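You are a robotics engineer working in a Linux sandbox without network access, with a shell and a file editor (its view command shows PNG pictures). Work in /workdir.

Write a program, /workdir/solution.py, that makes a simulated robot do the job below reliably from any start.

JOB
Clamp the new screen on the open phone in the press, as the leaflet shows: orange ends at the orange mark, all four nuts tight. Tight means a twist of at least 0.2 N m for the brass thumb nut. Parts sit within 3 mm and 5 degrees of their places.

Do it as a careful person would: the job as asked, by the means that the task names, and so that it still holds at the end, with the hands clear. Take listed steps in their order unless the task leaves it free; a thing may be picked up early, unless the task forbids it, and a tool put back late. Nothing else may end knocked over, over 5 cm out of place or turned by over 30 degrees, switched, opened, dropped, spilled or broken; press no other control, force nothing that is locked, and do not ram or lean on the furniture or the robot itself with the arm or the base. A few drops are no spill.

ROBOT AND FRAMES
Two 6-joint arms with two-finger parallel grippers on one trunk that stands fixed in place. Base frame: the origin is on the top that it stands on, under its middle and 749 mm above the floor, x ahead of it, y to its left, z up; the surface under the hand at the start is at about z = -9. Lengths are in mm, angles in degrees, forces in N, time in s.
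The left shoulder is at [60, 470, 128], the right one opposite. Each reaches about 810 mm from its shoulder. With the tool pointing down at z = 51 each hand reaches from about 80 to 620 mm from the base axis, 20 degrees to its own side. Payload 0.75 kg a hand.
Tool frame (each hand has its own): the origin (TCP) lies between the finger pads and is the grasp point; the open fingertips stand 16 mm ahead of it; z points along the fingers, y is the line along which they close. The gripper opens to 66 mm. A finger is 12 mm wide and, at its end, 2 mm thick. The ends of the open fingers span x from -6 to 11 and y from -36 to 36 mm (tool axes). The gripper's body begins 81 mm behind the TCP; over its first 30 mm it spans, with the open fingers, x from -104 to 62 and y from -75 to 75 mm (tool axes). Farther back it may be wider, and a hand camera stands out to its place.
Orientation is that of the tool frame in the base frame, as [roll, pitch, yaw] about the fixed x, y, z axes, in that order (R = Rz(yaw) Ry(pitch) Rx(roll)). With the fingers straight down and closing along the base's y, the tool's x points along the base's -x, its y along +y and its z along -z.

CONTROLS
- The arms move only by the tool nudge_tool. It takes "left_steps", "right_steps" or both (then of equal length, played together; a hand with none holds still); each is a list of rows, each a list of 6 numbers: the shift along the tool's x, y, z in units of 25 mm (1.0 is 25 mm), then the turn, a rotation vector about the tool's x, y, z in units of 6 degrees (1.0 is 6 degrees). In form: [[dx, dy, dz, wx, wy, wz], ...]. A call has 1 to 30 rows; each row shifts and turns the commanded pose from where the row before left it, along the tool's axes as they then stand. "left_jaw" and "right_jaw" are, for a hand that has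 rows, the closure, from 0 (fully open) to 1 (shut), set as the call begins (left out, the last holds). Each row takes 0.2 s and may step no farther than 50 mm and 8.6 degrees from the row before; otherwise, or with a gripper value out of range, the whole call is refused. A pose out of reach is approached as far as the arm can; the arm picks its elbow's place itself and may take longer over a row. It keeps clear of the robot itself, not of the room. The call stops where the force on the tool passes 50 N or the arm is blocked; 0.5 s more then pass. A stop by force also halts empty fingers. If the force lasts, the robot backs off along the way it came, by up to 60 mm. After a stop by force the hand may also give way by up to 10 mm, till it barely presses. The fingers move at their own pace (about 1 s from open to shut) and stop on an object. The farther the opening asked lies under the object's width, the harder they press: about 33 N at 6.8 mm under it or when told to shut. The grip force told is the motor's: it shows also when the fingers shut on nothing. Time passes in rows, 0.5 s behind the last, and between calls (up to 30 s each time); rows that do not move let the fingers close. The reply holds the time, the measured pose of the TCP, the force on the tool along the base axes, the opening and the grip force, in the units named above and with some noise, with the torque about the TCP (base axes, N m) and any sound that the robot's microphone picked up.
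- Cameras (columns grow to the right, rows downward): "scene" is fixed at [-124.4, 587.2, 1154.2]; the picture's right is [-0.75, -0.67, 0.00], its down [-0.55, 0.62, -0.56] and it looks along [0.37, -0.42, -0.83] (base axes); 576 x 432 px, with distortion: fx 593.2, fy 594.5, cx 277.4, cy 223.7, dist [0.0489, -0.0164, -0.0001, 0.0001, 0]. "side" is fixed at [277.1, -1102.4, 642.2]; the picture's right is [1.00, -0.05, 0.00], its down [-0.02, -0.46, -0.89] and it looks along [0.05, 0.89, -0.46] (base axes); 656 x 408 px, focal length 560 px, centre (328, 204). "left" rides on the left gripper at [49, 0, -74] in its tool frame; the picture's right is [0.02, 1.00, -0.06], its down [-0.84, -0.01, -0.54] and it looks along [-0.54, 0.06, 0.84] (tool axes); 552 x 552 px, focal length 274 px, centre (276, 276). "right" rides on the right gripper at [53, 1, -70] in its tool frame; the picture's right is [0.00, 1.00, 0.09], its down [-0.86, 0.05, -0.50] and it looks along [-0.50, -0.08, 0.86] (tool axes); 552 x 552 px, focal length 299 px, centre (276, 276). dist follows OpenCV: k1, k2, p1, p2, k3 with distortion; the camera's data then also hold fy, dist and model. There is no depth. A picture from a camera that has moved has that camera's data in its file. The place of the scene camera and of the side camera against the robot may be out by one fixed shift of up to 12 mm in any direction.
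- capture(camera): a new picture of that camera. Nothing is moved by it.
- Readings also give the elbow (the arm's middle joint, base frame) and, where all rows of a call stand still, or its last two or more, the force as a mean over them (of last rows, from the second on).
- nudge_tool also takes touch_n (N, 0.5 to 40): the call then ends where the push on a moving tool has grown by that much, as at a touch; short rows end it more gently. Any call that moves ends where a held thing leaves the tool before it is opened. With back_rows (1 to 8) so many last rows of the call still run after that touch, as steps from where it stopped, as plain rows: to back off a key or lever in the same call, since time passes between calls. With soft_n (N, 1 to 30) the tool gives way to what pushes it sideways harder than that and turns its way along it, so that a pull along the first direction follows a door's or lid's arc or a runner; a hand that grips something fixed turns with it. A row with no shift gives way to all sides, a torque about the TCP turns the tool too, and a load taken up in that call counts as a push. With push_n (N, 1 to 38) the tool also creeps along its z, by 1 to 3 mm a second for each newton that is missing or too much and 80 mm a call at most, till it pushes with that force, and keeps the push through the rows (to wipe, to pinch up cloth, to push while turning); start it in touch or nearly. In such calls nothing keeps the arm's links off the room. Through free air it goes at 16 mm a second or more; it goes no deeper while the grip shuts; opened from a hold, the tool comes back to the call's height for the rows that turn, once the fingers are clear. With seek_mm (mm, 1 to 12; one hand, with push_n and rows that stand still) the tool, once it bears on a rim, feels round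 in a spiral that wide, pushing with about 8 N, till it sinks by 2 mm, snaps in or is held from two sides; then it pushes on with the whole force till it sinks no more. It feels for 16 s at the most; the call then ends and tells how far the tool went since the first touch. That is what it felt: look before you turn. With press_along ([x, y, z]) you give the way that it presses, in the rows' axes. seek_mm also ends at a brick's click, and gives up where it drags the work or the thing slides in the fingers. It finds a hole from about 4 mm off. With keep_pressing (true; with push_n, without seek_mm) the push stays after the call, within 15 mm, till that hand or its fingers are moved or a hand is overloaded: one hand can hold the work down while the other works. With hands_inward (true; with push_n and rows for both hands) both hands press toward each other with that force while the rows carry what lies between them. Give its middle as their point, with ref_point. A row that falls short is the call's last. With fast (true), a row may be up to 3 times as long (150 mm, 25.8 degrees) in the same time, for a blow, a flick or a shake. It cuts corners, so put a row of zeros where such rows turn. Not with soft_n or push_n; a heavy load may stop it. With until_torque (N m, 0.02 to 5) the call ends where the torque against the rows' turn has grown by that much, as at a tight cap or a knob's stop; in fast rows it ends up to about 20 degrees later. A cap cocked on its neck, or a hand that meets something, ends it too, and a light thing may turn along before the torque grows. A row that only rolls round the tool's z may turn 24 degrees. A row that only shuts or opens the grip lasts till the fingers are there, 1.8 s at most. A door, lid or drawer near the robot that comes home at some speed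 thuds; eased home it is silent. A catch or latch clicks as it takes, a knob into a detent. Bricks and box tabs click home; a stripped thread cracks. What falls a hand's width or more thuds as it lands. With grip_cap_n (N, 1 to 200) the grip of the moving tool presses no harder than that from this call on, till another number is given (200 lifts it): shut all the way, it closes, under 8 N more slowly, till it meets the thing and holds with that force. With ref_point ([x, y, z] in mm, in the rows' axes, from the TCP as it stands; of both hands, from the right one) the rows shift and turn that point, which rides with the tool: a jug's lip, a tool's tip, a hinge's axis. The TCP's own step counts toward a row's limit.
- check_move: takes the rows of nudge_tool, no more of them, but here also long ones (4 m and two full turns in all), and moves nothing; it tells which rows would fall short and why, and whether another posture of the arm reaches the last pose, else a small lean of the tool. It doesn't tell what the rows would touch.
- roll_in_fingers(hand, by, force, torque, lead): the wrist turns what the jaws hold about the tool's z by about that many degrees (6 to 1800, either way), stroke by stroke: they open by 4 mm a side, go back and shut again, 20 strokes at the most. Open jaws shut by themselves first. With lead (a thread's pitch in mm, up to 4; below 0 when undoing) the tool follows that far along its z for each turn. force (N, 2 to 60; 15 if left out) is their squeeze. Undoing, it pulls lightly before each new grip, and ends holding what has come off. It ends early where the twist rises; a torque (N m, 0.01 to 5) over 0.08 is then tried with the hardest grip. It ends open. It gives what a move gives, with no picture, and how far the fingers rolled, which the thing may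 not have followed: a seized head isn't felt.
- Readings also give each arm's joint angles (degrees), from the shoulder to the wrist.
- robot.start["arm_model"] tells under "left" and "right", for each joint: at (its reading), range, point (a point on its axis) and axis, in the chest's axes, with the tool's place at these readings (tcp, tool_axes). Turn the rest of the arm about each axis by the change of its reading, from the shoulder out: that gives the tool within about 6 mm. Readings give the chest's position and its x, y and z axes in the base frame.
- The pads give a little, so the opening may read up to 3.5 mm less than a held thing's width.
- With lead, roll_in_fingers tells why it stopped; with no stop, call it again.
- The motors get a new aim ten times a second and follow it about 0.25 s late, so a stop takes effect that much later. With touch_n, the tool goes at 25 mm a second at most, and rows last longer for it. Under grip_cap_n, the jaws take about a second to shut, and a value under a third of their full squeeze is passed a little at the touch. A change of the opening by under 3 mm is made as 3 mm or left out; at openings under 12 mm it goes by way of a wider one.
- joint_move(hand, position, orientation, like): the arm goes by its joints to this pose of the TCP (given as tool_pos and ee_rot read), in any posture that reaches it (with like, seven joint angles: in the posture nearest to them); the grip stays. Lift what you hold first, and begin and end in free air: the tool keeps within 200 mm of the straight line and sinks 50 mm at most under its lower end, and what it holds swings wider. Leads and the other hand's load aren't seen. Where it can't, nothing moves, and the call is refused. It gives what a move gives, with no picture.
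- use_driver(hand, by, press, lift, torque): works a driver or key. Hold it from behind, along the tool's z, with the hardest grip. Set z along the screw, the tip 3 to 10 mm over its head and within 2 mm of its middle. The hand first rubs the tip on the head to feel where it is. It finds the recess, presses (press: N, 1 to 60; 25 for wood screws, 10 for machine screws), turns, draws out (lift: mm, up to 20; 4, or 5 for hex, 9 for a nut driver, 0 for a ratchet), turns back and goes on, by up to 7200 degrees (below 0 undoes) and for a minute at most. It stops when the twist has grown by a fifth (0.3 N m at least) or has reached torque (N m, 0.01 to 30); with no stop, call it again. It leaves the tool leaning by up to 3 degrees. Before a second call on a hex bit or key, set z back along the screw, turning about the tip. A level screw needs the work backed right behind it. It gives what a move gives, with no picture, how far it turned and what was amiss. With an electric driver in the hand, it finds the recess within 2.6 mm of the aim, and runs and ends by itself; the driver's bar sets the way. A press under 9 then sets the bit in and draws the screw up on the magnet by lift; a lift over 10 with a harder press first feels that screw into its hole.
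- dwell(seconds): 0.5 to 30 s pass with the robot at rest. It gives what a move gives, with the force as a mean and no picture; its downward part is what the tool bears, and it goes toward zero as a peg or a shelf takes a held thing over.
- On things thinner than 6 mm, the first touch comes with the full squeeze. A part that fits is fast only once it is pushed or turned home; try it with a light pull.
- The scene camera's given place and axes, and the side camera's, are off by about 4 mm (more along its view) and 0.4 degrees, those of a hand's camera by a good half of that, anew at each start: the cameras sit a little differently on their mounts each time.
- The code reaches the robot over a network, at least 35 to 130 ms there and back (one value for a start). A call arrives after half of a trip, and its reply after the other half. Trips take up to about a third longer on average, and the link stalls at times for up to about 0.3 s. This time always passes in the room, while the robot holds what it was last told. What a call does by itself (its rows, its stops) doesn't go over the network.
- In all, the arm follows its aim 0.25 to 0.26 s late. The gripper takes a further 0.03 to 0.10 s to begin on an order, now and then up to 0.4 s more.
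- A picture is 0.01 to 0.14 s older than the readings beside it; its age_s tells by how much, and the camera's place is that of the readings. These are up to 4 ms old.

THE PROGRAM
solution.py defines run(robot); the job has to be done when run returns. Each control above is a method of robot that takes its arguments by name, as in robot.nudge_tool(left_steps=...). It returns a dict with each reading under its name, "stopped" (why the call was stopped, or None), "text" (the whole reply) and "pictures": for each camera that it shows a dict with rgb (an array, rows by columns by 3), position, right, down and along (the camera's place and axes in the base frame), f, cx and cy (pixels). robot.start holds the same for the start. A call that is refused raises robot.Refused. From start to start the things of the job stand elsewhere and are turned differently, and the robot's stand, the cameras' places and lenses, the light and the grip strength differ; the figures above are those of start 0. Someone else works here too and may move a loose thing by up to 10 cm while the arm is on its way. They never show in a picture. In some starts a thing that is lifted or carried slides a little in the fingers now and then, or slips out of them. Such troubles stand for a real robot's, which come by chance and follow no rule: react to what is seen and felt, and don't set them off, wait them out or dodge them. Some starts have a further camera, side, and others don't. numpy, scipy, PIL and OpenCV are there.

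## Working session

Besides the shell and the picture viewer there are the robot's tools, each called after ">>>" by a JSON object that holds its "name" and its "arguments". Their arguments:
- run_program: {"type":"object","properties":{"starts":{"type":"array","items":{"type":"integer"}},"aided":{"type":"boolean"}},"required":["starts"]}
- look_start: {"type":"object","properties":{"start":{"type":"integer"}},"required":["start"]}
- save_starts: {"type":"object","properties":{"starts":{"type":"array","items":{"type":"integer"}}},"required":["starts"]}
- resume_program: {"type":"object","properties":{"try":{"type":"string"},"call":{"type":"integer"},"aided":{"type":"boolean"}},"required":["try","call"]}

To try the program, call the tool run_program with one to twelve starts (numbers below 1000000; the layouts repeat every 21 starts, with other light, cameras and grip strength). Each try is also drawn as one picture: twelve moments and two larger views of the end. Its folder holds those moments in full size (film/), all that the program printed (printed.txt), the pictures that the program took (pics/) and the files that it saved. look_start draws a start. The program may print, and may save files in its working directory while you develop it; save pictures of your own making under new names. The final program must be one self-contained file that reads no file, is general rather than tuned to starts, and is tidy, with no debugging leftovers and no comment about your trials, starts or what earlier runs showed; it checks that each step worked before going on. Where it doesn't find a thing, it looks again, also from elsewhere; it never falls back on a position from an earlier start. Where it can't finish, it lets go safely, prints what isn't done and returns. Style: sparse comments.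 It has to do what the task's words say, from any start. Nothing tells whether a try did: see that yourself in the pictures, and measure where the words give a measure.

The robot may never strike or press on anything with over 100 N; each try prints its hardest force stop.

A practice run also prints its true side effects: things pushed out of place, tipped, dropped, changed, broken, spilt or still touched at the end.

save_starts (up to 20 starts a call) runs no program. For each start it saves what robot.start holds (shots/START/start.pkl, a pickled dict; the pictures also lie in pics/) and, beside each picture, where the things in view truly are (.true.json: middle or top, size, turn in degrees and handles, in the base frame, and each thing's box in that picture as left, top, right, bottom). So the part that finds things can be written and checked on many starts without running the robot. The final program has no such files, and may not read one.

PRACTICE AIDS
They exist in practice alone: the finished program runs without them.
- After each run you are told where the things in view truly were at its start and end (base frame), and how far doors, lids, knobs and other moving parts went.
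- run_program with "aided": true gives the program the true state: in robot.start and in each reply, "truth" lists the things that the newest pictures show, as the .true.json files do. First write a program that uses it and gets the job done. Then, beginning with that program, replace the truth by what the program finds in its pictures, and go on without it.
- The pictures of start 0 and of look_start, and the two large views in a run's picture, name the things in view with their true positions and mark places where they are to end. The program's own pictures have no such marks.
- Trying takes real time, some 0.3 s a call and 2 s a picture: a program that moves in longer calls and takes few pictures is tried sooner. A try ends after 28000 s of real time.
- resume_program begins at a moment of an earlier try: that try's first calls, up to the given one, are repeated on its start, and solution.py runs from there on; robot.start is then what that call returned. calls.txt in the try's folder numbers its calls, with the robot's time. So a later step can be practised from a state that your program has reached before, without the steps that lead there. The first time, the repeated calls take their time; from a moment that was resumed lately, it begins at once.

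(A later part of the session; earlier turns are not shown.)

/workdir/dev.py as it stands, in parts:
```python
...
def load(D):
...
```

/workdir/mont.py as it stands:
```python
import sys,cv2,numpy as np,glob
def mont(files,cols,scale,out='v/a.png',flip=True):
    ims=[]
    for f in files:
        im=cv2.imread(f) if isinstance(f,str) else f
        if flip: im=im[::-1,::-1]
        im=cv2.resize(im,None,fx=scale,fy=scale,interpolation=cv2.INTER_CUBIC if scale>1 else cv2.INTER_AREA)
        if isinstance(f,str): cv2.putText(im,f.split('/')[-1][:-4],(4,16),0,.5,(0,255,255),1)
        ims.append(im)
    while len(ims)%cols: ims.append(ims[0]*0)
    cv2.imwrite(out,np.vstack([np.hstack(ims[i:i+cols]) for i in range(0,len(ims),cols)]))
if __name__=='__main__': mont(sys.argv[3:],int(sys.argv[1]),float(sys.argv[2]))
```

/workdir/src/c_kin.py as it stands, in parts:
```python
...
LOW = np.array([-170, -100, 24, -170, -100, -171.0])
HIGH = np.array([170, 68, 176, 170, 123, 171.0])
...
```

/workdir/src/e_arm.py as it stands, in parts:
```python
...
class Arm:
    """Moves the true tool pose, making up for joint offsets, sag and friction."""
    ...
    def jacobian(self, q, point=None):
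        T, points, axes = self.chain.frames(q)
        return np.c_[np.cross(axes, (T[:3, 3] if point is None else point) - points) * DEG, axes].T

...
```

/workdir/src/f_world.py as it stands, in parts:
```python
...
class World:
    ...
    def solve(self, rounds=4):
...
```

View /workdir/v/lay0.png

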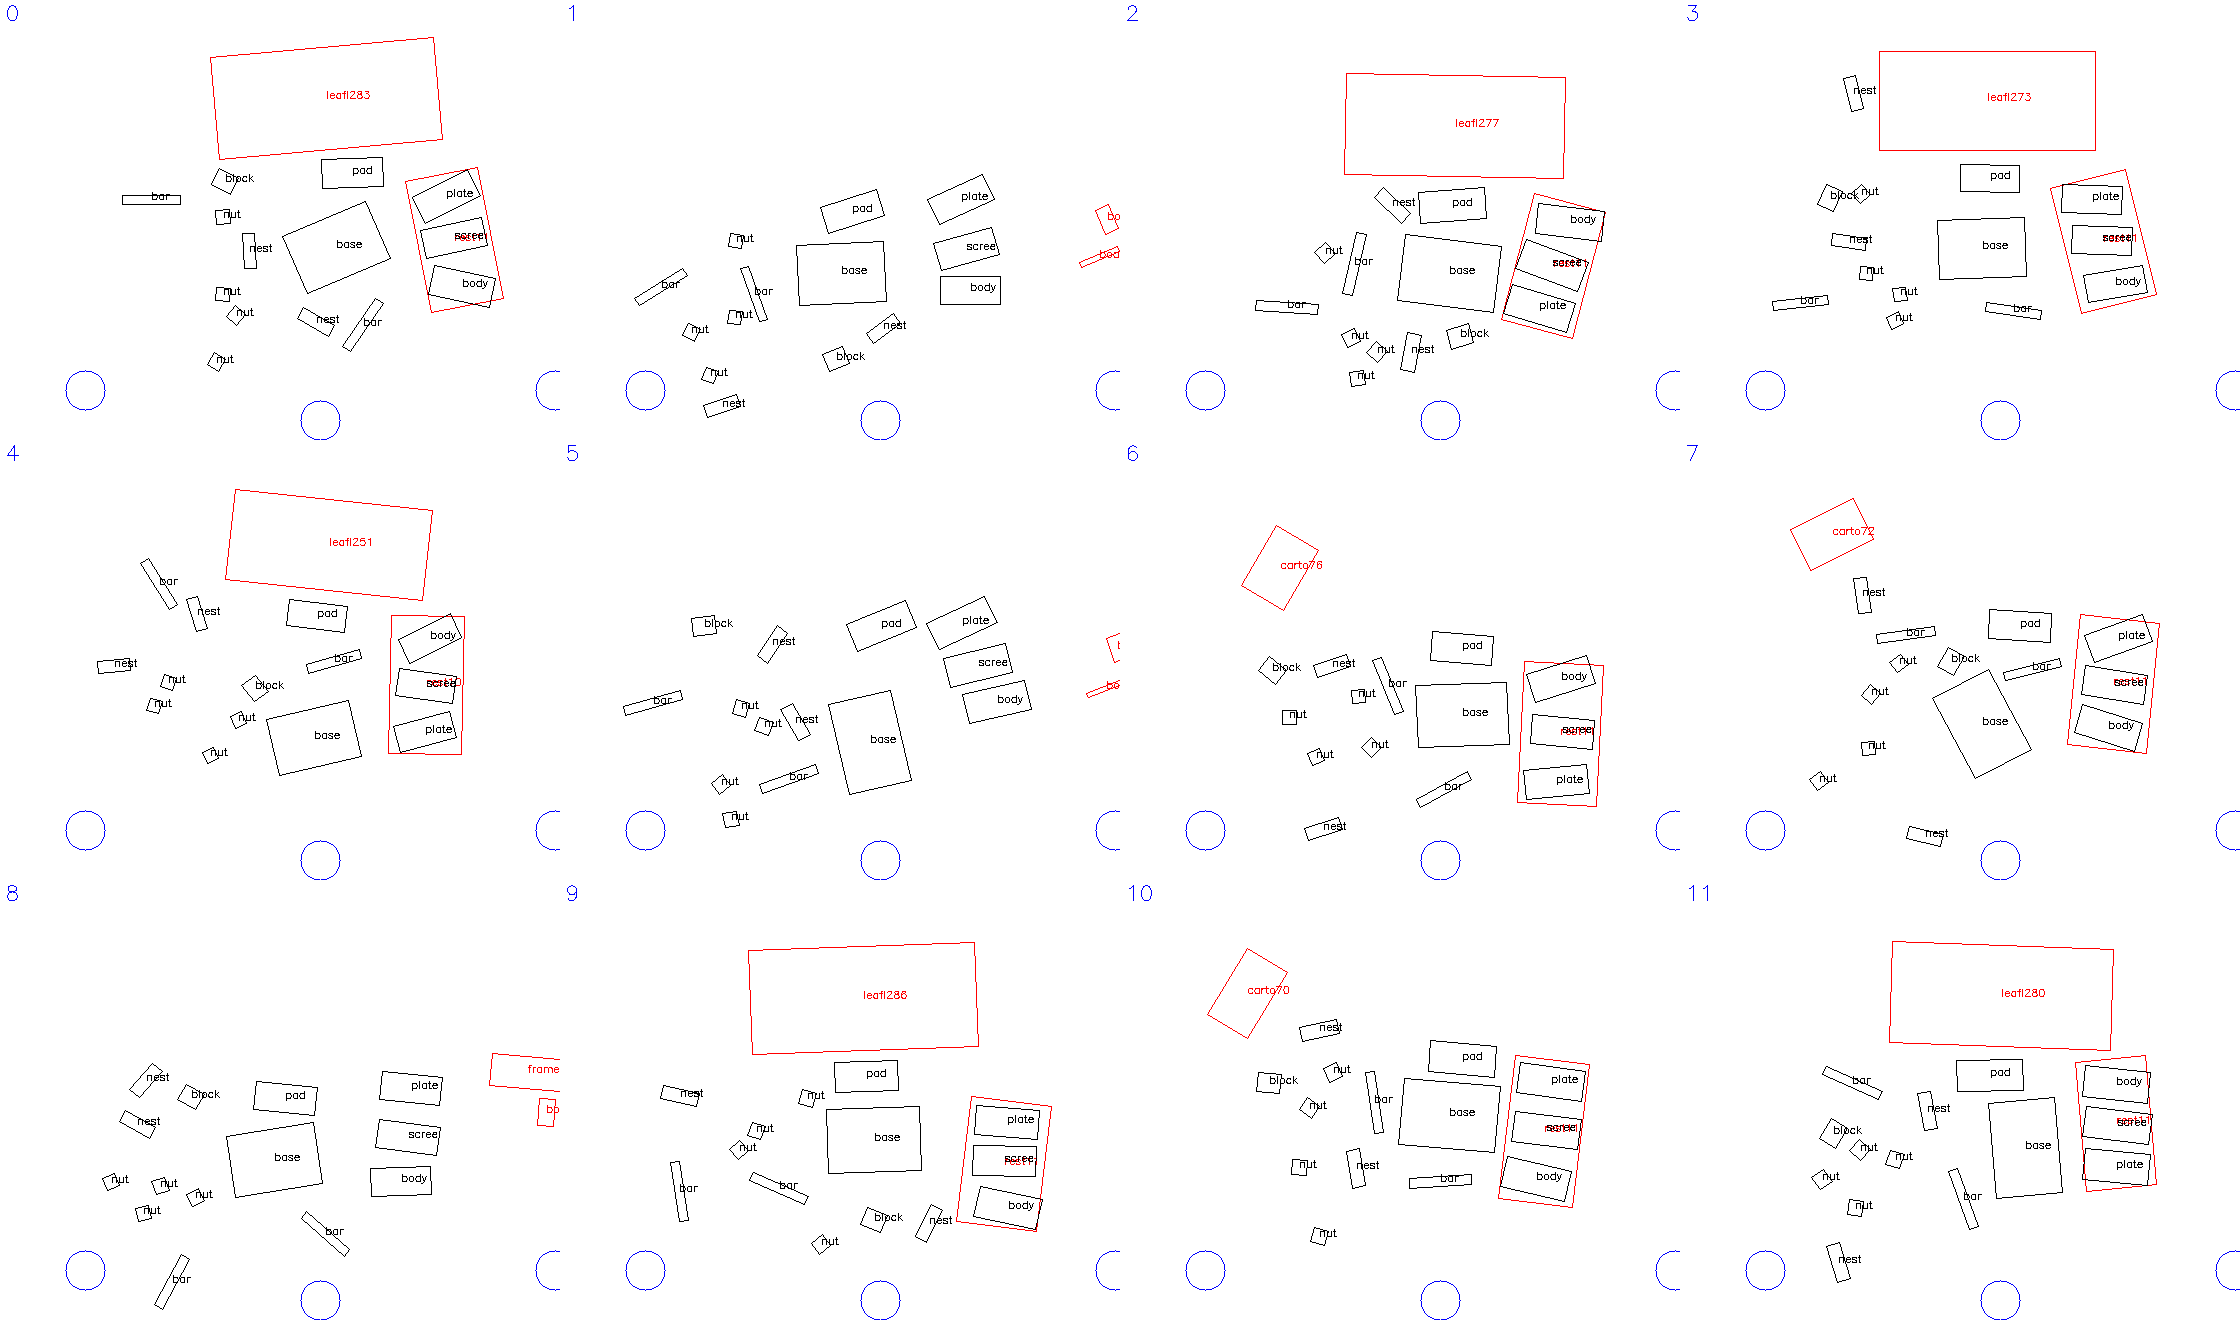

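View /workdir/v/lay1.png

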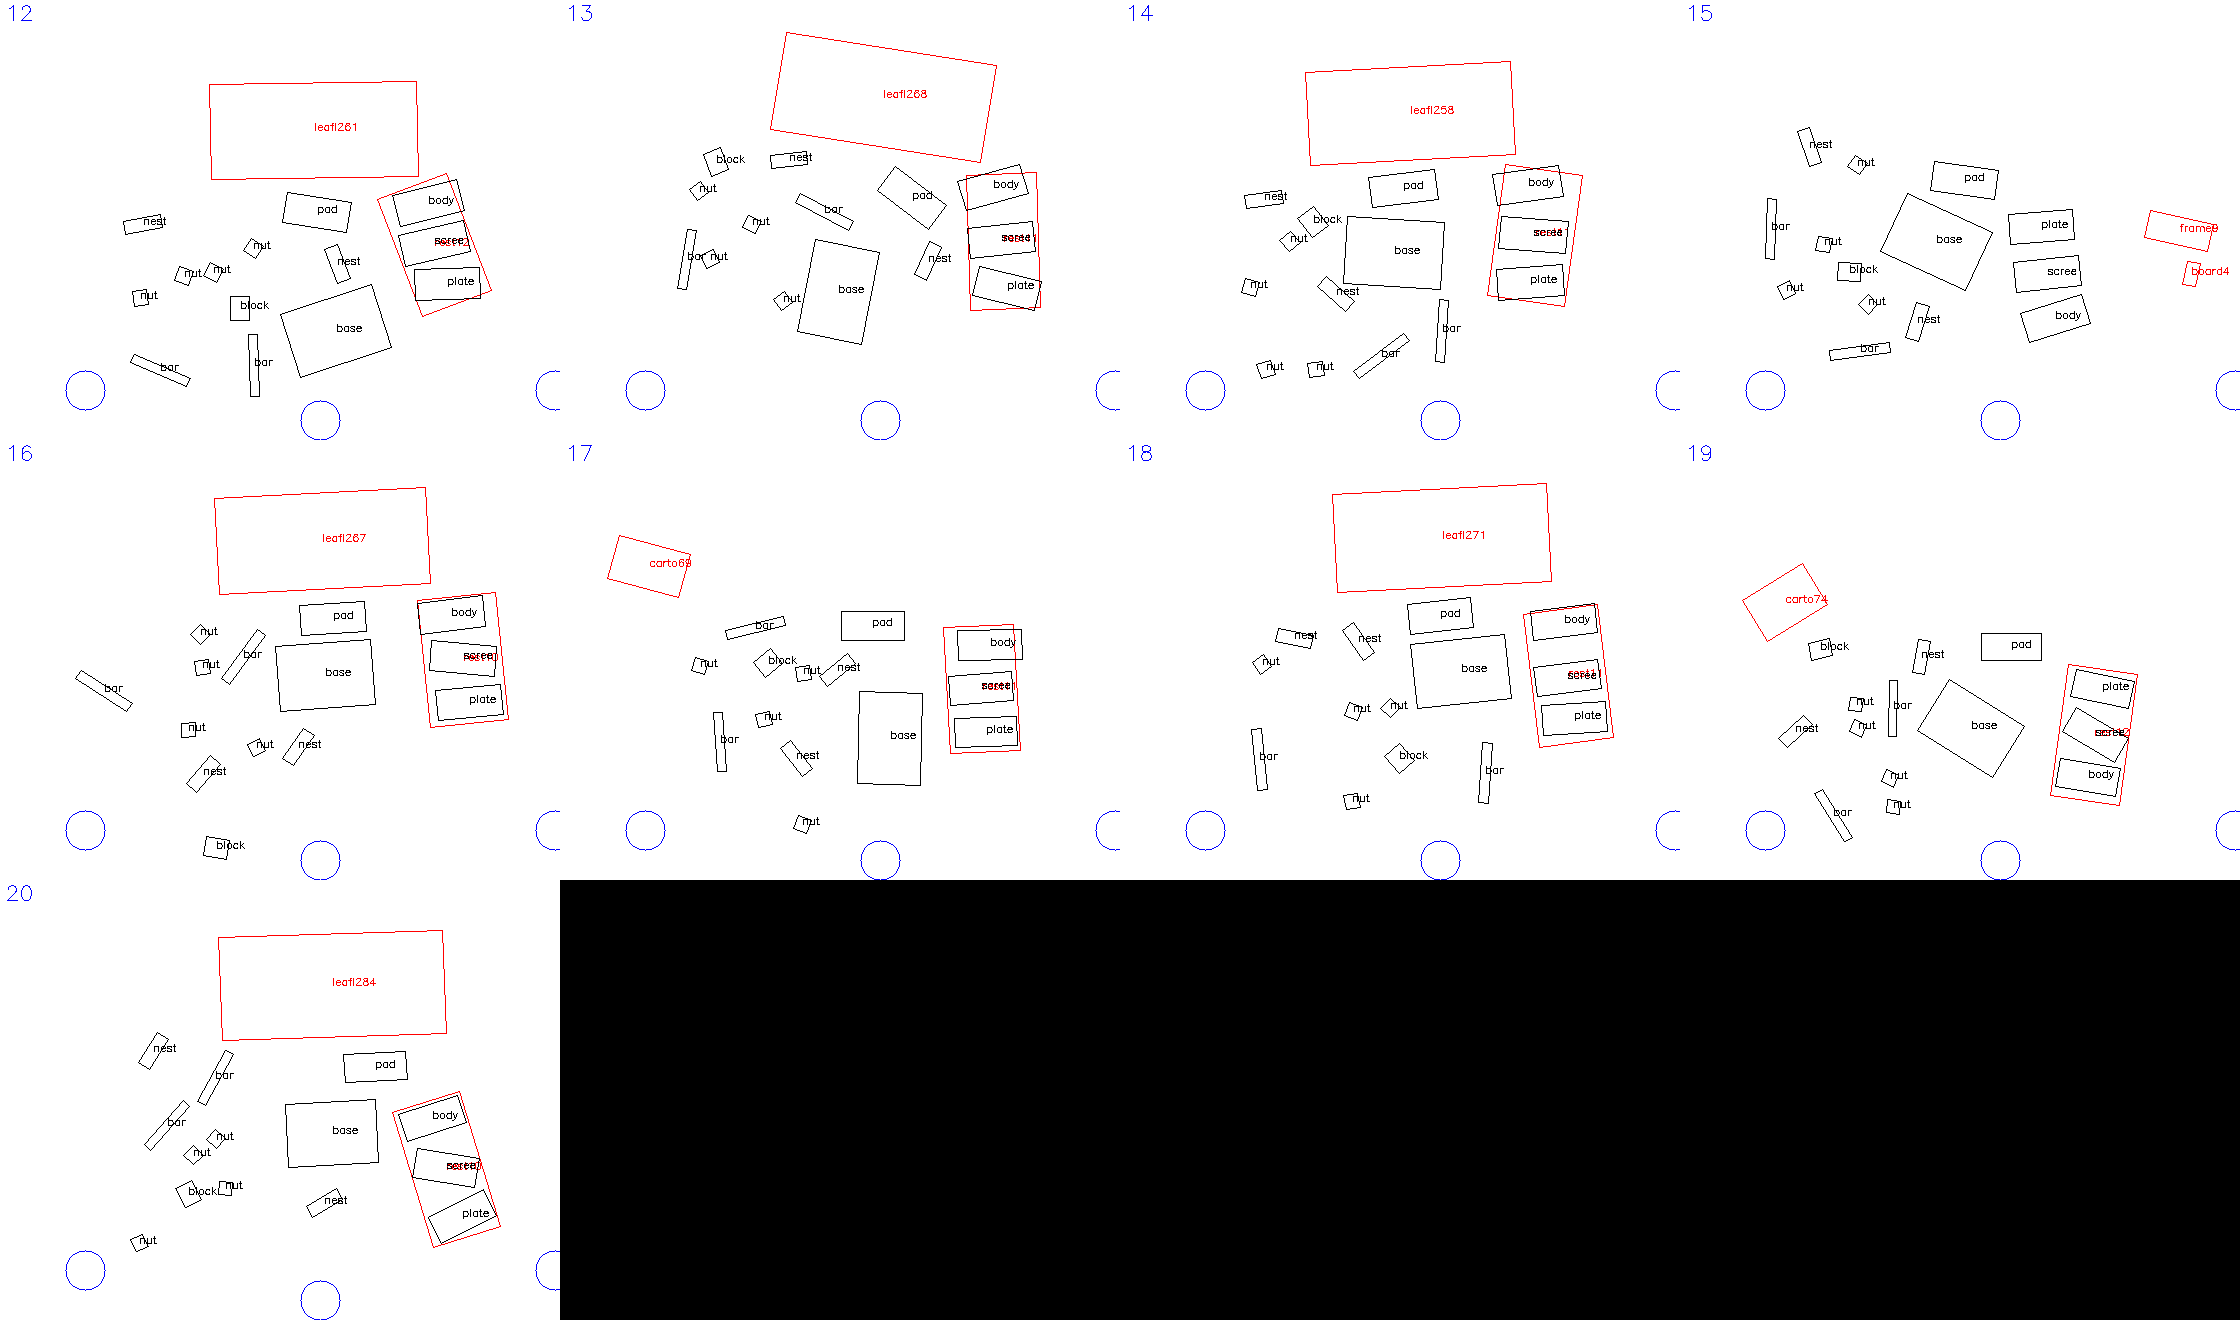

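```bash
cd /workdir && ls runs/017_start18; for d in runs/016_* runs/017_*; do echo "== $d $(grep -c MOVE $d/out.txt) moves; $(tail -1 $d/out.txt)"; grep -E "MOVE|left the tool" $d/out.txt | grep -B1 "reply.*left the tool" | cut -c1-150; done
```

```text
calls.pkl
calls.txt
film
film.png
moves.pkl
out.txt
pics
printed.txt
solution.py
== runs/016_start0 17 moves; [806] cpu 309 t 1552.7
== runs/016_start7 6 moves; [222] cpu 72 t 395.9
[204] === MOVE screen [ 352.8  -228.3    10.24] 0 right (180, 0) 3.0 365.4
[217]   reply nudge_tool stopped in row 7 (right hand): the held thing left the tool; the commanded pose is now the measured one ['stopped in row 7 (r
== runs/017_start1 7 moves; [350] cpu 84 t 570.0
== runs/017_start10 4 moves; [291] cpu 181 t 636.9
== runs/017_start12 13 moves; [767] cpu 75 t 1368.7
== runs/017_start13 18 moves; [902] cpu 78 t 1541.8
[666] === MOVE nut [319.35 341.    -1.51] 3 left (240, 0) 1.9 1121.4
[680]   reply nudge_tool stopped in row 7 (left hand): the held thing left the tool; the commanded pose is now the measured one ['stopped in row 7 (le
== runs/017_start14 11 moves; [366] cpu 93 t 641.4
== runs/017_start18 6 moves; [294] cpu 153 t 608.8
[169] === MOVE phone [ 470.27 -249.51   12.56] 0 right (0, 0) 7.7 310.9
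[190]   reply nudge_tool stopped in row 14 (right hand): the held thing left the tool; the commanded pose is now the measured one ['stopped in row 14 
== runs/017_start2 6 moves; [279] cpu 64 t 473.5
== runs/017_start3 8 moves; [240] cpu 75 t 418.3
[204] === MOVE nest [651.82 290.18  -2.8 ] 0 left (90, 30) 38.2 363.5
[235]   reply nudge_tool stopped in row 6 (left hand): the held thing left the tool; the commanded pose is now the measured one ['stops so far: 5, the
== runs/017_start4 21 moves; [1168] cpu 105 t 1942.9
[419] === MOVE nut [280.54 166.19  -0.12] 1 left (30, 0) 0.0 644.9
[535]   reply nudge_tool stopped in row 3 (left hand): the held thing left the tool; the commanded pose is now the measured one ['stopped in row 3 (le
--
[847] === MOVE nut [399.3  160.18  -0.91] 3 left (270, 0) 5.0 1396.2
[1058]   reply nudge_tool stopped in row 4 (left hand): the held thing left the tool; the commanded pose is now the measured one ['stopped in row 4 (l
--
[1061] === MOVE nut [294.34  -8.86  51.56] 3 right (240, 0) 3.5 1766.8
[1076]   reply nudge_tool stopped in row 7 (right hand): the held thing left the tool; the commanded pose is now the measured one ['stopped in row 7 (
--
[1080] === MOVE nut [278.53  56.65  51.79] 1 left (90, 0) 5.0 1801.6
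[1100]   reply nudge_tool stopped in row 6 (left hand): the held thing left the tool; the commanded pose is now the measured one ['stopped in row 6 (l
--
[1104] === MOVE nut [296.04  -9.96  52.97] 3 right (270, 0) 8.5 1839.3
[1123]   reply nudge_tool stopped in row 6 (right hand): the held thing left the tool; the commanded pose is now the measured one ['stopped in row 6 (
--
[1127] === MOVE nut [296.31 -10.32  54.51] 1 left (0, 0) 10.0 1876.6
[1146]   reply nudge_tool stopped in row 6 (left hand): the held thing left the tool; the commanded pose is now the measured one ['stopped in row 6 (l
--
[1150] === MOVE nut [277.04  58.71  53.4 ] 1 left (0, 0) 10.0 1915.2
[1163]   reply nudge_tool stopped in row 6 (left hand): the held thing left the tool; the commanded pose is now the measured one ['stopped in row 6 (l
== runs/017_start5 21 moves; [1011] cpu 110 t 1725.7
[204] === MOVE pad [462.96  -4.05  -5.97] 0 left (180, 15) 29.7 357.1
[218]   reply nudge_tool stopped in row 5 (left hand): the held thing left the tool; the commanded pose is now the measured one ['stopped in row 5 (le
--
[222] === MOVE pad [462.51  -3.54  -8.58] 0 left (0, -15) 33.0 389.7
[238]   reply nudge_tool stopped in row 4 (left hand): the held thing left the tool; the commanded pose is now the measured one ['stopped in row 4 (le
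--
[477] === MOVE nut [261.94 230.64  -5.74] 3 left (30, 0) 0.0 807.1
[599]   reply nudge_tool stopped in row 7 (left hand): the held thing left the tool; the commanded pose is now the measured one ['stopped in row 7 (le
--
[891] === MOVE nut [397.34 279.26  -5.26] 3 left (0, 0) 10.0 1535.3
[926]   reply nudge_tool stopped in row 10 (left hand): the held thing left the tool; the commanded pose is now the measured one ['stopped in row 10 (
== runs/017_start6 7 moves; [308] cpu 177 t 615.9
[190] === MOVE screen [ 258.42 -245.13    5.06] 0 right (0, 0) 4.5 331.4
[204]   reply nudge_tool stopped in row 15 (right hand): the held thing left the tool; the commanded pose is now the measured one ['stopped in row 15 
== runs/017_start8 7 moves; [402] cpu 163 t 771.0
```

```bash
cd /workdir && cat > t2.py <<'E'
from dev import *
R={}
for D in sorted(glob.glob('runs/017_*')):
    if 'start3' in D: continue
    r,calls=load(D);A={s:Arm(r,s) for s in('left','right')}
    for m in pickle.load(open(D+'/moves.pkl','rb')):
        a=A[m['side']];m['d']=m['target']-m['start'];m['way']=np.sign(np.round(m['aim']-m['target']+m['sag'],4));m['big']=np.abs(m['d']).max()
        m['lag']=m['q']-m['aim'];m['J']=a.jacobian(m['q']);o=calls[m['call']-1][2];m['z']=o[m['side']+'_tool_pos'][2];m['grip']=o[m['side']+'_grasp_force'];m['moved']=m['q']-m['start'];m['laststep']=m['target']-m['prev']
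        m['F']=np.r_[o[m['side']+'_wrist_force'],o[m['side']+'_torque']]
        if m['kw'].get('learn',True) and m['z']>22: R.setdefault((D,m['side']),[]).append(m)
pickle.dump(R,open('t2.pkl','wb'))
for k,ms in R.items():
    if len(ms)<80: continue
    out=[]
    for j in range(6):
        s=[m for m in ms if m['way'][j] and abs(m['moved'][j])>.07 and LOW[j]+1<m['aim'][j]<HIGH[j]-1]
        A=np.array([[1,-m['way'][j],m['loads'][j],-m['way'][j]*abs(m['loads'][j])] for m in s]);b=np.array([m['lag'][j] for m in s])
        c=np.linalg.solve(A.T@A+1e-3*np.eye(4),A.T@b);e=b-A@c
        out.append(f"{c} {1.48*np.median(abs(e)):.2f} ac{np.corrcoef(e[1:],e[:-1])[0,1]:.1f}")
    print(k[0][5:],k[1],len(ms));print('  ',' | '.join(out[:3]));print('  ',' | '.join(out[3:]))
E
OMP_NUM_THREADS=1 python3 t2.py
```

```text
017_start1 left 85
   [0.08 0.31 0.   0.  ] 0.19 ac0.2 | [-0.09  0.03  1.13  0.65] 0.21 ac0.1 | [-2.3  -1.1   3.03  1.73] 0.31 ac-0.1
   [-0.02  0.06  0.55 -0.12] 0.12 ac0.3 | [ 0.18  0.16  0.09 -0.41] 0.27 ac-0.2 | [0.07 0.3  0.   0.  ] 0.20 ac0.2
017_start10 left 87
   [0.2  0.22 0.   0.  ] 0.23 ac0.4 | [0.03 0.04 1.34 0.63] 0.30 ac0.1 | [-1.63  0.07  2.15  0.47] 0.35 ac0.3
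   [ 0.01  0.08  1.28 -0.54] 0.09 ac-0.1 | [ 0.02  0.16  0.68 -0.4 ] 0.27 ac0.3 | [ 0.17  0.27  0.   -0.  ] 0.28 ac0.3
017_start12 left 180
   [0.08 0.3  0.   0.  ] 0.11 ac0.2 | [-0.09  0.27  1.15  0.36] 0.26 ac0.5 | [ 0.94  0.61 -0.62 -0.23] 0.28 ac0.4
   [-0.01  0.08  0.9   0.07] 0.13 ac0.0 | [ 0.23  0.08  0.63 -0.13] 0.27 ac0.5 | [-0.02  0.3  -0.   -0.  ] 0.22 ac0.2
017_start13 left 220
   [-0.19  0.22  0.    0.  ] 0.20 ac0.5 | [0.53 0.34 0.23 0.28] 0.30 ac0.6 | [-2.49  1.63  3.77 -1.29] 0.47 ac0.5
   [ 0.01  0.06  1.19 -0.61] 0.14 ac0.4 | [-0.3   0.07  0.41 -0.01] 0.30 ac0.4 | [-0.37  0.2  -0.    0.  ] 0.37 ac0.5
017_start13 right 86
   [-0.16  0.4   0.    0.  ] 0.28 ac0.8 | [0.5  0.43 0.54 0.24] 0.33 ac0.6 | [-0.36  0.07  1.03  0.44] 0.38 ac0.3
   [ 0.1   0.04 -1.01  0.49] 0.30 ac0.6 | [-0.23  0.02  0.69  0.47] 0.39 ac0.5 | [-0.02  0.28 -0.    0.  ] 0.16 ac0.4
017_start14 left 82
   [0.14 0.24 0.   0.  ] 0.25 ac0.6 | [ 0.06 -0.31  1.1   1.13] 0.25 ac0.1 | [-0.37  0.24  1.28  0.18] 0.24 ac0.4
   [-0.22  0.04  0.31  1.22] 0.21 ac0.5 | [-0.17  0.07  0.66  0.19] 0.22 ac0.3 | [ 0.34  0.22 -0.   -0.  ] 0.43 ac0.5
017_start14 right 84
   [-0.14  0.29  0.    0.  ] 0.14 ac0.3 | [-0.09  0.22  1.23  0.42] 0.20 ac0.1 | [0.02 0.29 0.62 0.13] 0.22 ac0.2
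   [0.05 0.07 0.74 0.09] 0.16 ac-0.0 | [ 0.01  0.02 -0.05  0.35] 0.25 ac0.4 | [-0.18  0.25 -0.   -0.  ] 0.22 ac0.4
017_start2 right 98
   [0.02 0.29 0.   0.  ] 0.13 ac0.5 | [0.25 0.17 0.83 0.58] 0.25 ac-0.0 | [ 0.47  0.05 -0.05  0.4 ] 0.33 ac0.1
   [ 0.02  0.07  0.17 -0.35] 0.12 ac0.0 | [ 0.23  0.19 -0.04  0.16] 0.25 ac0.2 | [-0.12  0.19 -0.   -0.  ] 0.20 ac0.3
017_start4 left 284
   [0.06 0.26 0.   0.  ] 0.14 ac0.7 | [0.06 0.01 1.1  0.75] 0.22 ac0.6 | [-0.95  0.15  1.45  0.27] 0.38 ac0.5
   [ 0.06  0.1  -0.61  0.6 ] 0.21 ac0.6 | [-0.    0.03 -4.3   2.14] 0.40 ac0.6 | [-0.04  0.19  0.    0.  ] 0.26 ac0.4
017_start4 right 106
   [0.09 0.32 0.   0.  ] 0.14 ac0.6 | [0.06 0.19 1.04 0.54] 0.21 ac0.2 | [-1.27  1.08  2.22 -0.77] 0.27 ac0.2
   [-0.01  0.13  1.82 -1.24] 0.23 ac0.7 | [-0.28  0.13  0.85 -0.12] 0.28 ac0.3 | [-0.05  0.23  0.   -0.  ] 0.24 ac0.4
017_start5 left 314
   [-0.07  0.21  0.    0.  ] 0.20 ac0.8 | [0.03 0.19 0.96 0.53] 0.41 ac0.8 | [-1.34  0.41  1.89  0.03] 0.27 ac0.6
   [0.01 0.07 1.04 0.3 ] 0.18 ac0.4 | [ 0.03  0.14  0.62 -0.38] 0.28 ac0.5 | [-0.14  0.25  0.   -0.  ] 0.41 ac0.8
017_start5 right 102
   [0.78 0.18 0.   0.  ] 1.04 ac0.9 | [0.27 0.11 0.19 0.77] 0.65 ac0.7 | [-6.45  1.17  8.45 -0.94] 1.15 ac0.8
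   [ 0.15  0.01 -0.17  0.84] 0.28 ac0.6 | [-0.44  0.14  0.26 -0.14] 0.65 ac0.5 | [-0.09  0.3  -0.    0.  ] 0.28 ac0.0
017_start8 left 125
   [0.08 0.27 0.   0.  ] 0.13 ac0.4 | [0.11 0.12 0.95 0.55] 0.17 ac0.2 | [-0.27  0.06  0.98  0.49] 0.28 ac0.3
   [-0.02  0.05  1.37  0.76] 0.12 ac0.3 | [-0.01  0.1   0.26  0.32] 0.22 ac0.2 | [-0.01  0.3  -0.    0.  ] 0.21 ac0.1
```

```bash
cd /workdir && cat > t3.py <<'E'
from dev import *
R=pickle.load(open('t2.pkl','rb'))
ms=R[('runs/017_start13','left')]
for m in ms[20:110]:
    b=np.array([.24,.2+.5*m['loads'][1],.45,.07,.12,.25]);sag=np.array([0,1.05,.7,.7,.7,0])*m['loads']
    e=m['lag']-sag+m['way']*b
    print(m['call'],m['n'],f"{m['big']:6.1f}",m['way'].astype(int),e,m['J']@e)
E
OMP_NUM_THREADS=1 python3 t3.py
```

```text
70 6    7.6 [ 0 -1 -1  0  1  0] [-0.2  -0.03  0.44 -0.04 -0.53 -0.15] [ 0.08  1.82 -1.91  0.   -0.12  0.03]
73 35  191.0 [ 1  1  1  1 -1 -1] [-0.13  0.02  0.3   0.15 -0.68 -0.73] [ 0.83 -0.49 -1.67 -0.41 -0.05 -0.53]
75 8   10.2 [ 1  1  1 -1 -1  1] [-0.09 -0.08  0.38  0.02 -0.47 -0.02] [ 0.31  0.77 -1.14 -0.15 -0.07  0.1 ]
77 1    1.3 [-1  1 -1  1  1  0] [-0.04 -0.14  0.42 -0.04 -0.27  0.14] [-0.21  1.4  -0.88  0.04 -0.03  0.18]
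78 1    0.4 [-1  1  1  1 -1 -1] [-0.12 -0.11  0.38  0.14 -0.51 -0.02] [ 0.33  0.48 -0.87 -0.27 -0.02  0.2 ]
82 8   13.1 [-1 -1 -1 -1  1  1] [-0.1  -0.12  0.49  0.14 -0.32  0.11] [-0.36  1.24 -1.53 -0.01  0.14  0.27]
86 14   77.7 [-1  1 -1 -1  1 -1] [-0.36  0.26 -0.35  0.07  0.08  0.01] [ 2.34  2.36 -0.68 -0.06  0.03  0.36]
88 3   11.6 [ 1  1  1  1  0 -1] [-0.02  0.47 -0.67  0.06  0.32 -0.17] [ 0.97 -0.59 -0.99  0.01  0.13 -0.15]
91 3    4.8 [-1  1  1  1 -1  1] [-0.13 -0.12  0.43  0.15 -0.7  -0.1 ] [ 0.99  0.27 -1.01 -0.33 -0.26  0.07]
92 1    1.0 [-1  1 -1 -1  1  1] [-0.18 -0.01  0.16  0.16 -0.19 -0.25] [ 0.58  1.01 -0.67 -0.16  0.04 -0.03]
94 5    3.1 [ 0  1  1 -1 -1  1] [-0.1  -0.11  0.4   0.05 -0.6  -0.16] [ 0.76  0.48 -1.01 -0.2  -0.24 -0.04]
95 1    0.5 [ 0  1 -1  1  1  0] [-0.09  0.02  0.05 -0.04 -0.07 -0.18] [ 0.5   0.86 -0.44  0.03 -0.02 -0.1 ]
97 6    7.8 [ 0 -1 -1  0  0  0] [-0.08  0.31  0.14 -0.01 -0.32 -0.2 ] [ 0.62  0.6  -3.66  0.07  0.11 -0.11]
99 15   25.0 [ 1  1  1 -1 -1  1] [-0.06 -0.12  0.67 -0.04 -0.86 -0.26] [ 0.45  0.44 -2.44 -0.23 -0.2  -0.2 ]
101 7    8.8 [1 1 1 1 0 1] [-0.02 -0.21  0.57 -0.19 -0.33  0.22] [-0.29  1.79 -1.03  0.13 -0.13  0.17]
103 1    0.6 [-1  1  0  1 -1 -1] [-0.25 -0.07  0.48  0.19 -0.52 -0.25] [ 0.86  1.43 -1.76 -0.18  0.08  0.08]
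104 1    0.4 [ 1 -1  0 -1  0  1] [-0.07 -0.11  0.48  0.15 -0.52 -0.16] [-0.25  0.61 -1.45 -0.2   0.03 -0.02]
105 1    0.4 [ 1  1  0 -1  1  1] [-0.07 -0.03  0.48 -0.25 -0.24 -0.05] [ 0.13  2.2  -2.09  0.3  -0.07 -0.08]
106 1    0.4 [ 0 -1  0  1  0  0] [-0.16 -0.16  0.46  0.   -0.46 -0.19] [ 0.72  1.32 -0.95 -0.13 -0.09 -0.02]
107 1    0.1 [0 1 0 0 0 0] [-0.17 -0.22  0.5  -0.07 -0.69 -0.19] [ 1.37  0.94 -0.65 -0.3  -0.29 -0.04]
108 1    0.3 [0 1 0 1 1 0] [-0.16  0.07  0.48 -0.04 -0.42 -0.18] [ 0.5   1.82 -2.93  0.13  0.04 -0.04]
112 7   10.7 [ 0 -1 -1  0  1  0] [-0.11 -0.33  0.8   0.05 -0.66 -0.21] [-0.06  1.47 -1.31 -0.19 -0.07 -0.08]
115 13  135.4 [-1 -1 -1  1  1 -1] [-0.31  0.13 -0.15  0.06  0.21 -0.06] [ 0.05  1.09  0.27 -0.06  0.18  0.25]
126 20  140.6 [ 1  1 -1 -1  1 -1] [-0.17  0.21 -0.21  0.03 -0.04 -0.17] [ 1.76  0.05 -1.   -0.05  0.01 -0.  ]
129 3    4.1 [ 0  1 -1  0  1  0] [-0.24 -0.71  1.74 -0.25 -0.92 -0.08] [ 2.67  2.18 -1.9   0.2  -0.19  0.23]
132 20  178.2 [ 1 -1  1  1 -1  1] [-0.12 -0.79  1.63 -0.   -0.91 -0.07] [ 0.2   2.55 -1.15 -0.07 -0.03  0.07]
134 3    9.3 [0 1 1 1 0 1] [-0.28 -0.39  0.68 -0.04 -0.42 -0.05] [ 2.18  1.96  0.13 -0.11 -0.09  0.23]
137 3    4.7 [ 1  1  1  0 -1  0] [-0.14 -0.02  0.01 -0.08  0.08 -0.11] [ 1.38  0.89  0.15  0.09 -0.04  0.02]
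139 5    3.9 [ 0  1  1  1 -1  0] [-0.25 -0.14  0.19  0.01 -0.15 -0.12] [ 2.15  1.02  0.31 -0.09 -0.03  0.14]
141 10   15.2 [ 0 -1 -1  0  1  0] [-0.13 -0.29  1.05 -0.07 -0.69 -0.19] [ 0.92  1.77 -2.7   0.09 -0.04 -0.04]
143 13   67.4 [ 1  1  1  1 -1 -1] [ 0.06  0.15  0.28 -0.18 -0.31 -0.05] [ 0.    0.49 -2.41  0.17 -0.13 -0.17]
145 7   10.0 [-1  1  1  0 -1 -1] [-0.14  0.17  0.05 -0.08 -0.15 -0.45] [ 1.1   0.4  -1.4   0.08 -0.04 -0.35]
147 1    0.4 [-1  1  1  0 -1  1] [-0.04 -0.    0.32 -0.28 -0.43  0.08] [ 0.9   0.81 -1.44 -0.03 -0.27 -0.02]
148 1    0.3 [-1  1 -1  1  1 -1] [ 0.02 -0.08  0.6  -0.26 -0.54 -0.09] [ 0.07  1.84 -2.15  0.06 -0.22 -0.24]
149 1    0.3 [-1  1 -1  1 -1 -1] [-0.08  0.21  0.07  0.05 -0.   -0.34] [ 0.17  0.81 -1.79  0.24  0.13 -0.24]
150 1    0.5 [ 1 -1  1 -1 -1  1] [ 0.02 -0.09  0.62  0.12 -0.76 -0.04] [-0.77  0.87 -2.14 -0.25  0.01  0.02]
151 1    0.6 [ 1  1 -1 -1  1  1] [-0.04  0.02  0.62 -0.18 -0.57  0.17] [ 0.15  2.01 -2.9   0.12 -0.13  0.12]
152 1    0.3 [ 1  1 -1  1 -1 -1] [-0.04  0.    0.43 -0.03 -0.27 -0.08] [-0.17  1.75 -1.95  0.17  0.02 -0.05]
156 7   11.8 [ 0 -1 -1  0  1  0] [-0.01 -0.2   0.19 -0.19  0.08 -0.06] [ 0.25  1.36  0.44  0.12 -0.15 -0.12]
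159 13   70.8 [-1  1 -1  1  1  1] [-0.9  -0.13  0.22  0.18 -0.13 -0.93] [-0.53  3.11 -0.6  -0.19 -0.06 -0.03]
182 21   79.7 [ 1 -1  1  1 -1  1] [ 0.08 -0.61  1.2  -0.04 -0.71 -0.18] [-0.85  1.35 -0.51 -0.11 -0.06 -0.25]
184 4   11.1 [0 1 1 0 0 0] [-0.01 -0.51  0.89 -0.19 -0.5  -0.15] [ 0.44  1.64  0.17 -0.08 -0.2  -0.17]
197 8   12.4 [ 0 -1 -1  0  1  0] [ 0.11 -0.1   0.89 -0.29 -0.44 -0.15] [-0.37  1.82 -3.71  0.4  -0.21 -0.27]
200 33  206.6 [-1  1  1  1 -1 -1] [-0.1  -0.21  0.33  0.01 -0.36 -0.14] [ 0.49  0.64 -0.03 -0.22 -0.1  -0.02]
202 5    5.9 [ 1  1  1  0 -1  0] [ 0.   -0.19  0.32  0.02 -0.4  -0.1 ] [-0.12  0.13 -0.03 -0.26 -0.12 -0.09]
204 1    0.2 [ 1  1  1  1 -1  0] [ 0.04 -0.16  0.39 -0.04 -0.57 -0.1 ] [-0.15  0.01 -0.65 -0.28 -0.19 -0.14]
205 1    0.2 [ 1 -1 -1  1  1  0] [ 0.   -0.05  0.52 -0.17 -0.3  -0.12] [-0.38  1.9  -2.05  0.22 -0.07 -0.19]
206 1    0.1 [ 1  1  1  1 -1  0] [-0.02 -0.27  0.87  0.05 -0.75 -0.09] [-0.96  1.82 -2.07 -0.15 -0.03 -0.03]
207 1    0.5 [ 1  1 -1 -1  0  0] [ 0.   -0.32  0.75 -0.11 -0.44 -0.01] [-0.75  2.27 -1.11  0.03 -0.1  -0.05]
208 1    0.2 [ 1  1 -1  1  0 -1] [-0.01 -0.32  0.62 -0.16 -0.35 -0.29] [-0.34  2.01 -0.52  0.02 -0.16 -0.35]
209 1    0.2 [1 1 1 1 0 1] [-0.01 -0.35  0.57 -0.23 -0.34  0.21] [ 0.    1.89 -0.06 -0.01 -0.25  0.13]
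215 8   11.7 [-1 -1 -1  0  1  0] [-0.06 -0.61  0.7  -0.24 -0.25 -0.07] [ 0.02  2.79  1.07 -0.03 -0.28 -0.07]
219 13  128.0 [-1  1 -1 -1  1  1] [-0.75  0.1   0.1   0.02 -0.22 -0.92] [ 0.61  3.1  -0.98 -0.03 -0.03 -0.16]
272 21   79.9 [ 1 -1  1 -1 -1  1] [ 0.17 -1.21  1.86 -0.29 -1.03 -0.2 ] [-1.06  2.39  1.74 -0.32 -0.35 -0.35]
274 4   11.5 [ 0  1  1  1  0 -1] [ 0.2  -1.09  1.56 -0.34 -0.7  -0.41] [-1.3   2.91  2.26 -0.17 -0.37 -0.67]
278 1    0.3 [ 1 -1 -1 -1  0 -1] [ 0.15 -0.99  0.73 -0.18 -0.2  -0.21] [-0.97  0.82  5.67 -0.42 -0.25 -0.4 ]
279 1    0.7 [ 1 -1  1 -1  0 -1] [ 0.13 -0.92  1.39 -0.35 -0.4  -0.17] [-0.7   3.49  1.73  0.12 -0.32 -0.38]
284 9   12.7 [ 0 -1 -1  0  1  0] [ 0.12 -0.8   1.53 -0.12 -0.5  -0.19] [-1.38  3.42 -0.32  0.24 -0.07 -0.31]
286 12   38.7 [-1  1  1  1  0 -1] [-0.34 -0.7   1.13 -0.13 -0.61 -0.09] [ 1.16  4.3  -0.25 -0.11 -0.2   0.21]
288 5    5.7 [ 1  1  1 -1 -1  1] [-0.25 -0.43  0.48 -0.06 -0.24 -0.09] [ 1.26  2.21  0.99 -0.14 -0.14  0.14]
290 1    1.4 [ 1 -1  1  1 -1 -1] [-0.28 -0.4   0.63 -0.01 -0.68 -0.24] [ 1.56  1.66  0.06 -0.39 -0.22  0.05]
291 1    0.4 [ 1 -1  1 -1  1  1] [-0.14 -0.53  0.78 -0.22 -0.61  0.05] [ 0.76  2.33  0.29 -0.22 -0.34  0.11]
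292 1    0.2 [-1  1  1  1  1 -1] [-0.36 -0.29  0.79  0.17 -0.46 -0.35] [ 0.75  3.26 -1.53 -0.04  0.15  0.09]
293 1    0.2 [ 0 -1  0  0 -1  1] [-0.3  -0.37  0.74  0.17 -0.58 -0.17] [ 0.74  2.31 -0.62 -0.27  0.03  0.22]
294 1    0.2 [ 0 -1  0 -1  1  1] [-0.29 -0.46  0.73 -0.11 -0.33 -0.27] [ 1.12  3.34  0.01 -0.01 -0.12 -0.02]
295 1    0.2 [ 0  1  0  1 -1  1] [-0.3  -0.33  0.68  0.03 -0.58 -0.31] [ 1.27  2.29 -0.68 -0.22 -0.09  0.01]
301 7   10.1 [-1 -1 -1  0  1  0] [-0.24 -0.44  0.7   0.03 -0.37 -0.37] [ 0.63  2.62 -0.15 -0.12 -0.03 -0.11]
304 13   62.6 [-1  1 -1 -1  1 -1] [-1.04 -0.09  0.5   0.23 -0.42 -1.22] [-0.43  3.57 -2.23 -0.24 -0.03 -0.17]
372 7   22.5 [ 1  1  1 -1 -1  1] [-0.94  0.03  0.37  0.06 -0.5  -1.1 ] [ 0.97  4.22 -1.94 -0.08 -0.09 -0.14]
374 4   13.4 [ 1  1  1  1 -1  1] [-0.84 -0.21  0.38  0.17 -0.59 -0.88] [ 0.98  3.42 -0.61 -0.26 -0.37  0.06]
377 3    6.6 [-1  1  1 -1 -1 -1] [-0.89 -0.07  0.02  0.23 -0.28 -1.05] [ 2.09  3.25  0.26 -0.27 -0.27  0.01]
378 1    0.4 [-1 -1  1 -1 -1  0] [-0.83  0.05 -0.04  0.13 -0.32 -1.08] [ 2.4   3.09 -0.09 -0.19 -0.28 -0.16]
379 1    0.1 [-1  0  1  1  0  1] [-0.77 -0.    0.05  0.36 -0.37 -0.54] [ 1.83  2.35 -0.16 -0.36 -0.24  0.48]
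384 6   11.0 [ 0 -1 -1  0  1  0] [-0.72  0.28 -0.16  0.32  0.03 -1.05] [ 1.4   2.24 -0.64 -0.22  0.22 -0.15]
386 22  129.8 [ 1  1  1 -1  0  1] [-0.46 -0.45  0.81 -0.04  0.05 -0.42] [ 1.17  5.35 -0.54  0.37  0.18  0.03]
388 2    1.9 [-1  1  1  0 -1  1] [-0.28 -0.71  1.04 -0.02 -0.75 -0.37] [ 0.85  3.09  0.48 -0.35 -0.24 -0.08]
390 1    0.7 [-1  1 -1 -1  0  0] [-0.27 -0.5   0.89 -0.01 -0.64 -0.48] [ 0.84  2.82 -0.42 -0.22 -0.14 -0.2 ]
391 1    0.5 [-1 -1 -1  0  1 -1] [-0.33 -0.49  0.63  0.07 -0.36 -0.67] [ 1.25  2.62  0.82 -0.23 -0.06 -0.31]
392 1    0.2 [ 1 -1  1 -1 -1 -1] [-0.35 -0.48  0.61 -0.2  -0.2  -0.49] [ 1.9   3.58  0.75  0.04 -0.19 -0.2 ]
393 1    0.2 [-1 -1  1  1 -1 -1] [-0.46 -0.46  0.5   0.03 -0.05 -0.76] [ 2.01  3.59  1.18 -0.04  0.02 -0.29]
394 1    0.2 [ 1 -1  1  0 -1  1] [-0.43 -0.41  0.41 -0.08  0.03 -0.39] [ 2.19  3.55  1.24  0.06 -0.05  0.02]
395 1    0.2 [ 1 -1  1  1 -1  0] [-0.46 -0.41  0.34  0.01 -0.1  -0.53] [ 2.55  2.79  1.63 -0.16 -0.08 -0.07]
401 5    7.3 [ 0 -1 -1  0  1  0] [-0.39 -0.63  0.8   0.05 -0.42 -0.53] [ 1.42  3.37  1.01 -0.25 -0.1  -0.12]
406 24  210.3 [-1  1 -1 -1  1 -1] [-0.21 -0.3   0.44 -0.2  -0.14 -0.33] [ 0.94  2.65  0.38  0.13 -0.15 -0.14]
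408 4   10.2 [-1  1  1  1 -1 -1] [-0.27 -0.17  0.07 -0.01 -0.29 -0.5 ] [ 2.31  1.07  1.19 -0.27 -0.29 -0.23]
411 3    4.3 [ 1  1  1  0 -1  1] [-0.37 -0.67  0.79  0.01 -0.59 -0.48] [ 1.57  2.97  2.06 -0.34 -0.34 -0.1 ]
412 1    0.7 [ 1  1 -1 -1  1  1] [-0.31 -0.75  1.09 -0.05 -0.55 -0.6 ] [ 0.24  3.91  1.28 -0.13 -0.19 -0.3 ]
413 1    0.5 [-1  1 -1 -1  1  1] [-0.23 -0.56  0.77 -0.25 -0.42 -0.37] [ 0.85  3.17  1.17  0.01 -0.32 -0.23]
417 10   14.4 [ 0 -1 -1  0  1  0] [-0.24 -0.4   0.85  0.   -0.41 -0.39] [ 0.03  2.89 -0.86  0.02  0.03 -0.15]
419 12   38.7 [ 1  1  1  0 -1 -1] [-0.16 -0.58  1.   -0.28 -0.72 -0.46] [ 0.95  3.14 -0.67 -0.19 -0.36 -0.39]
```

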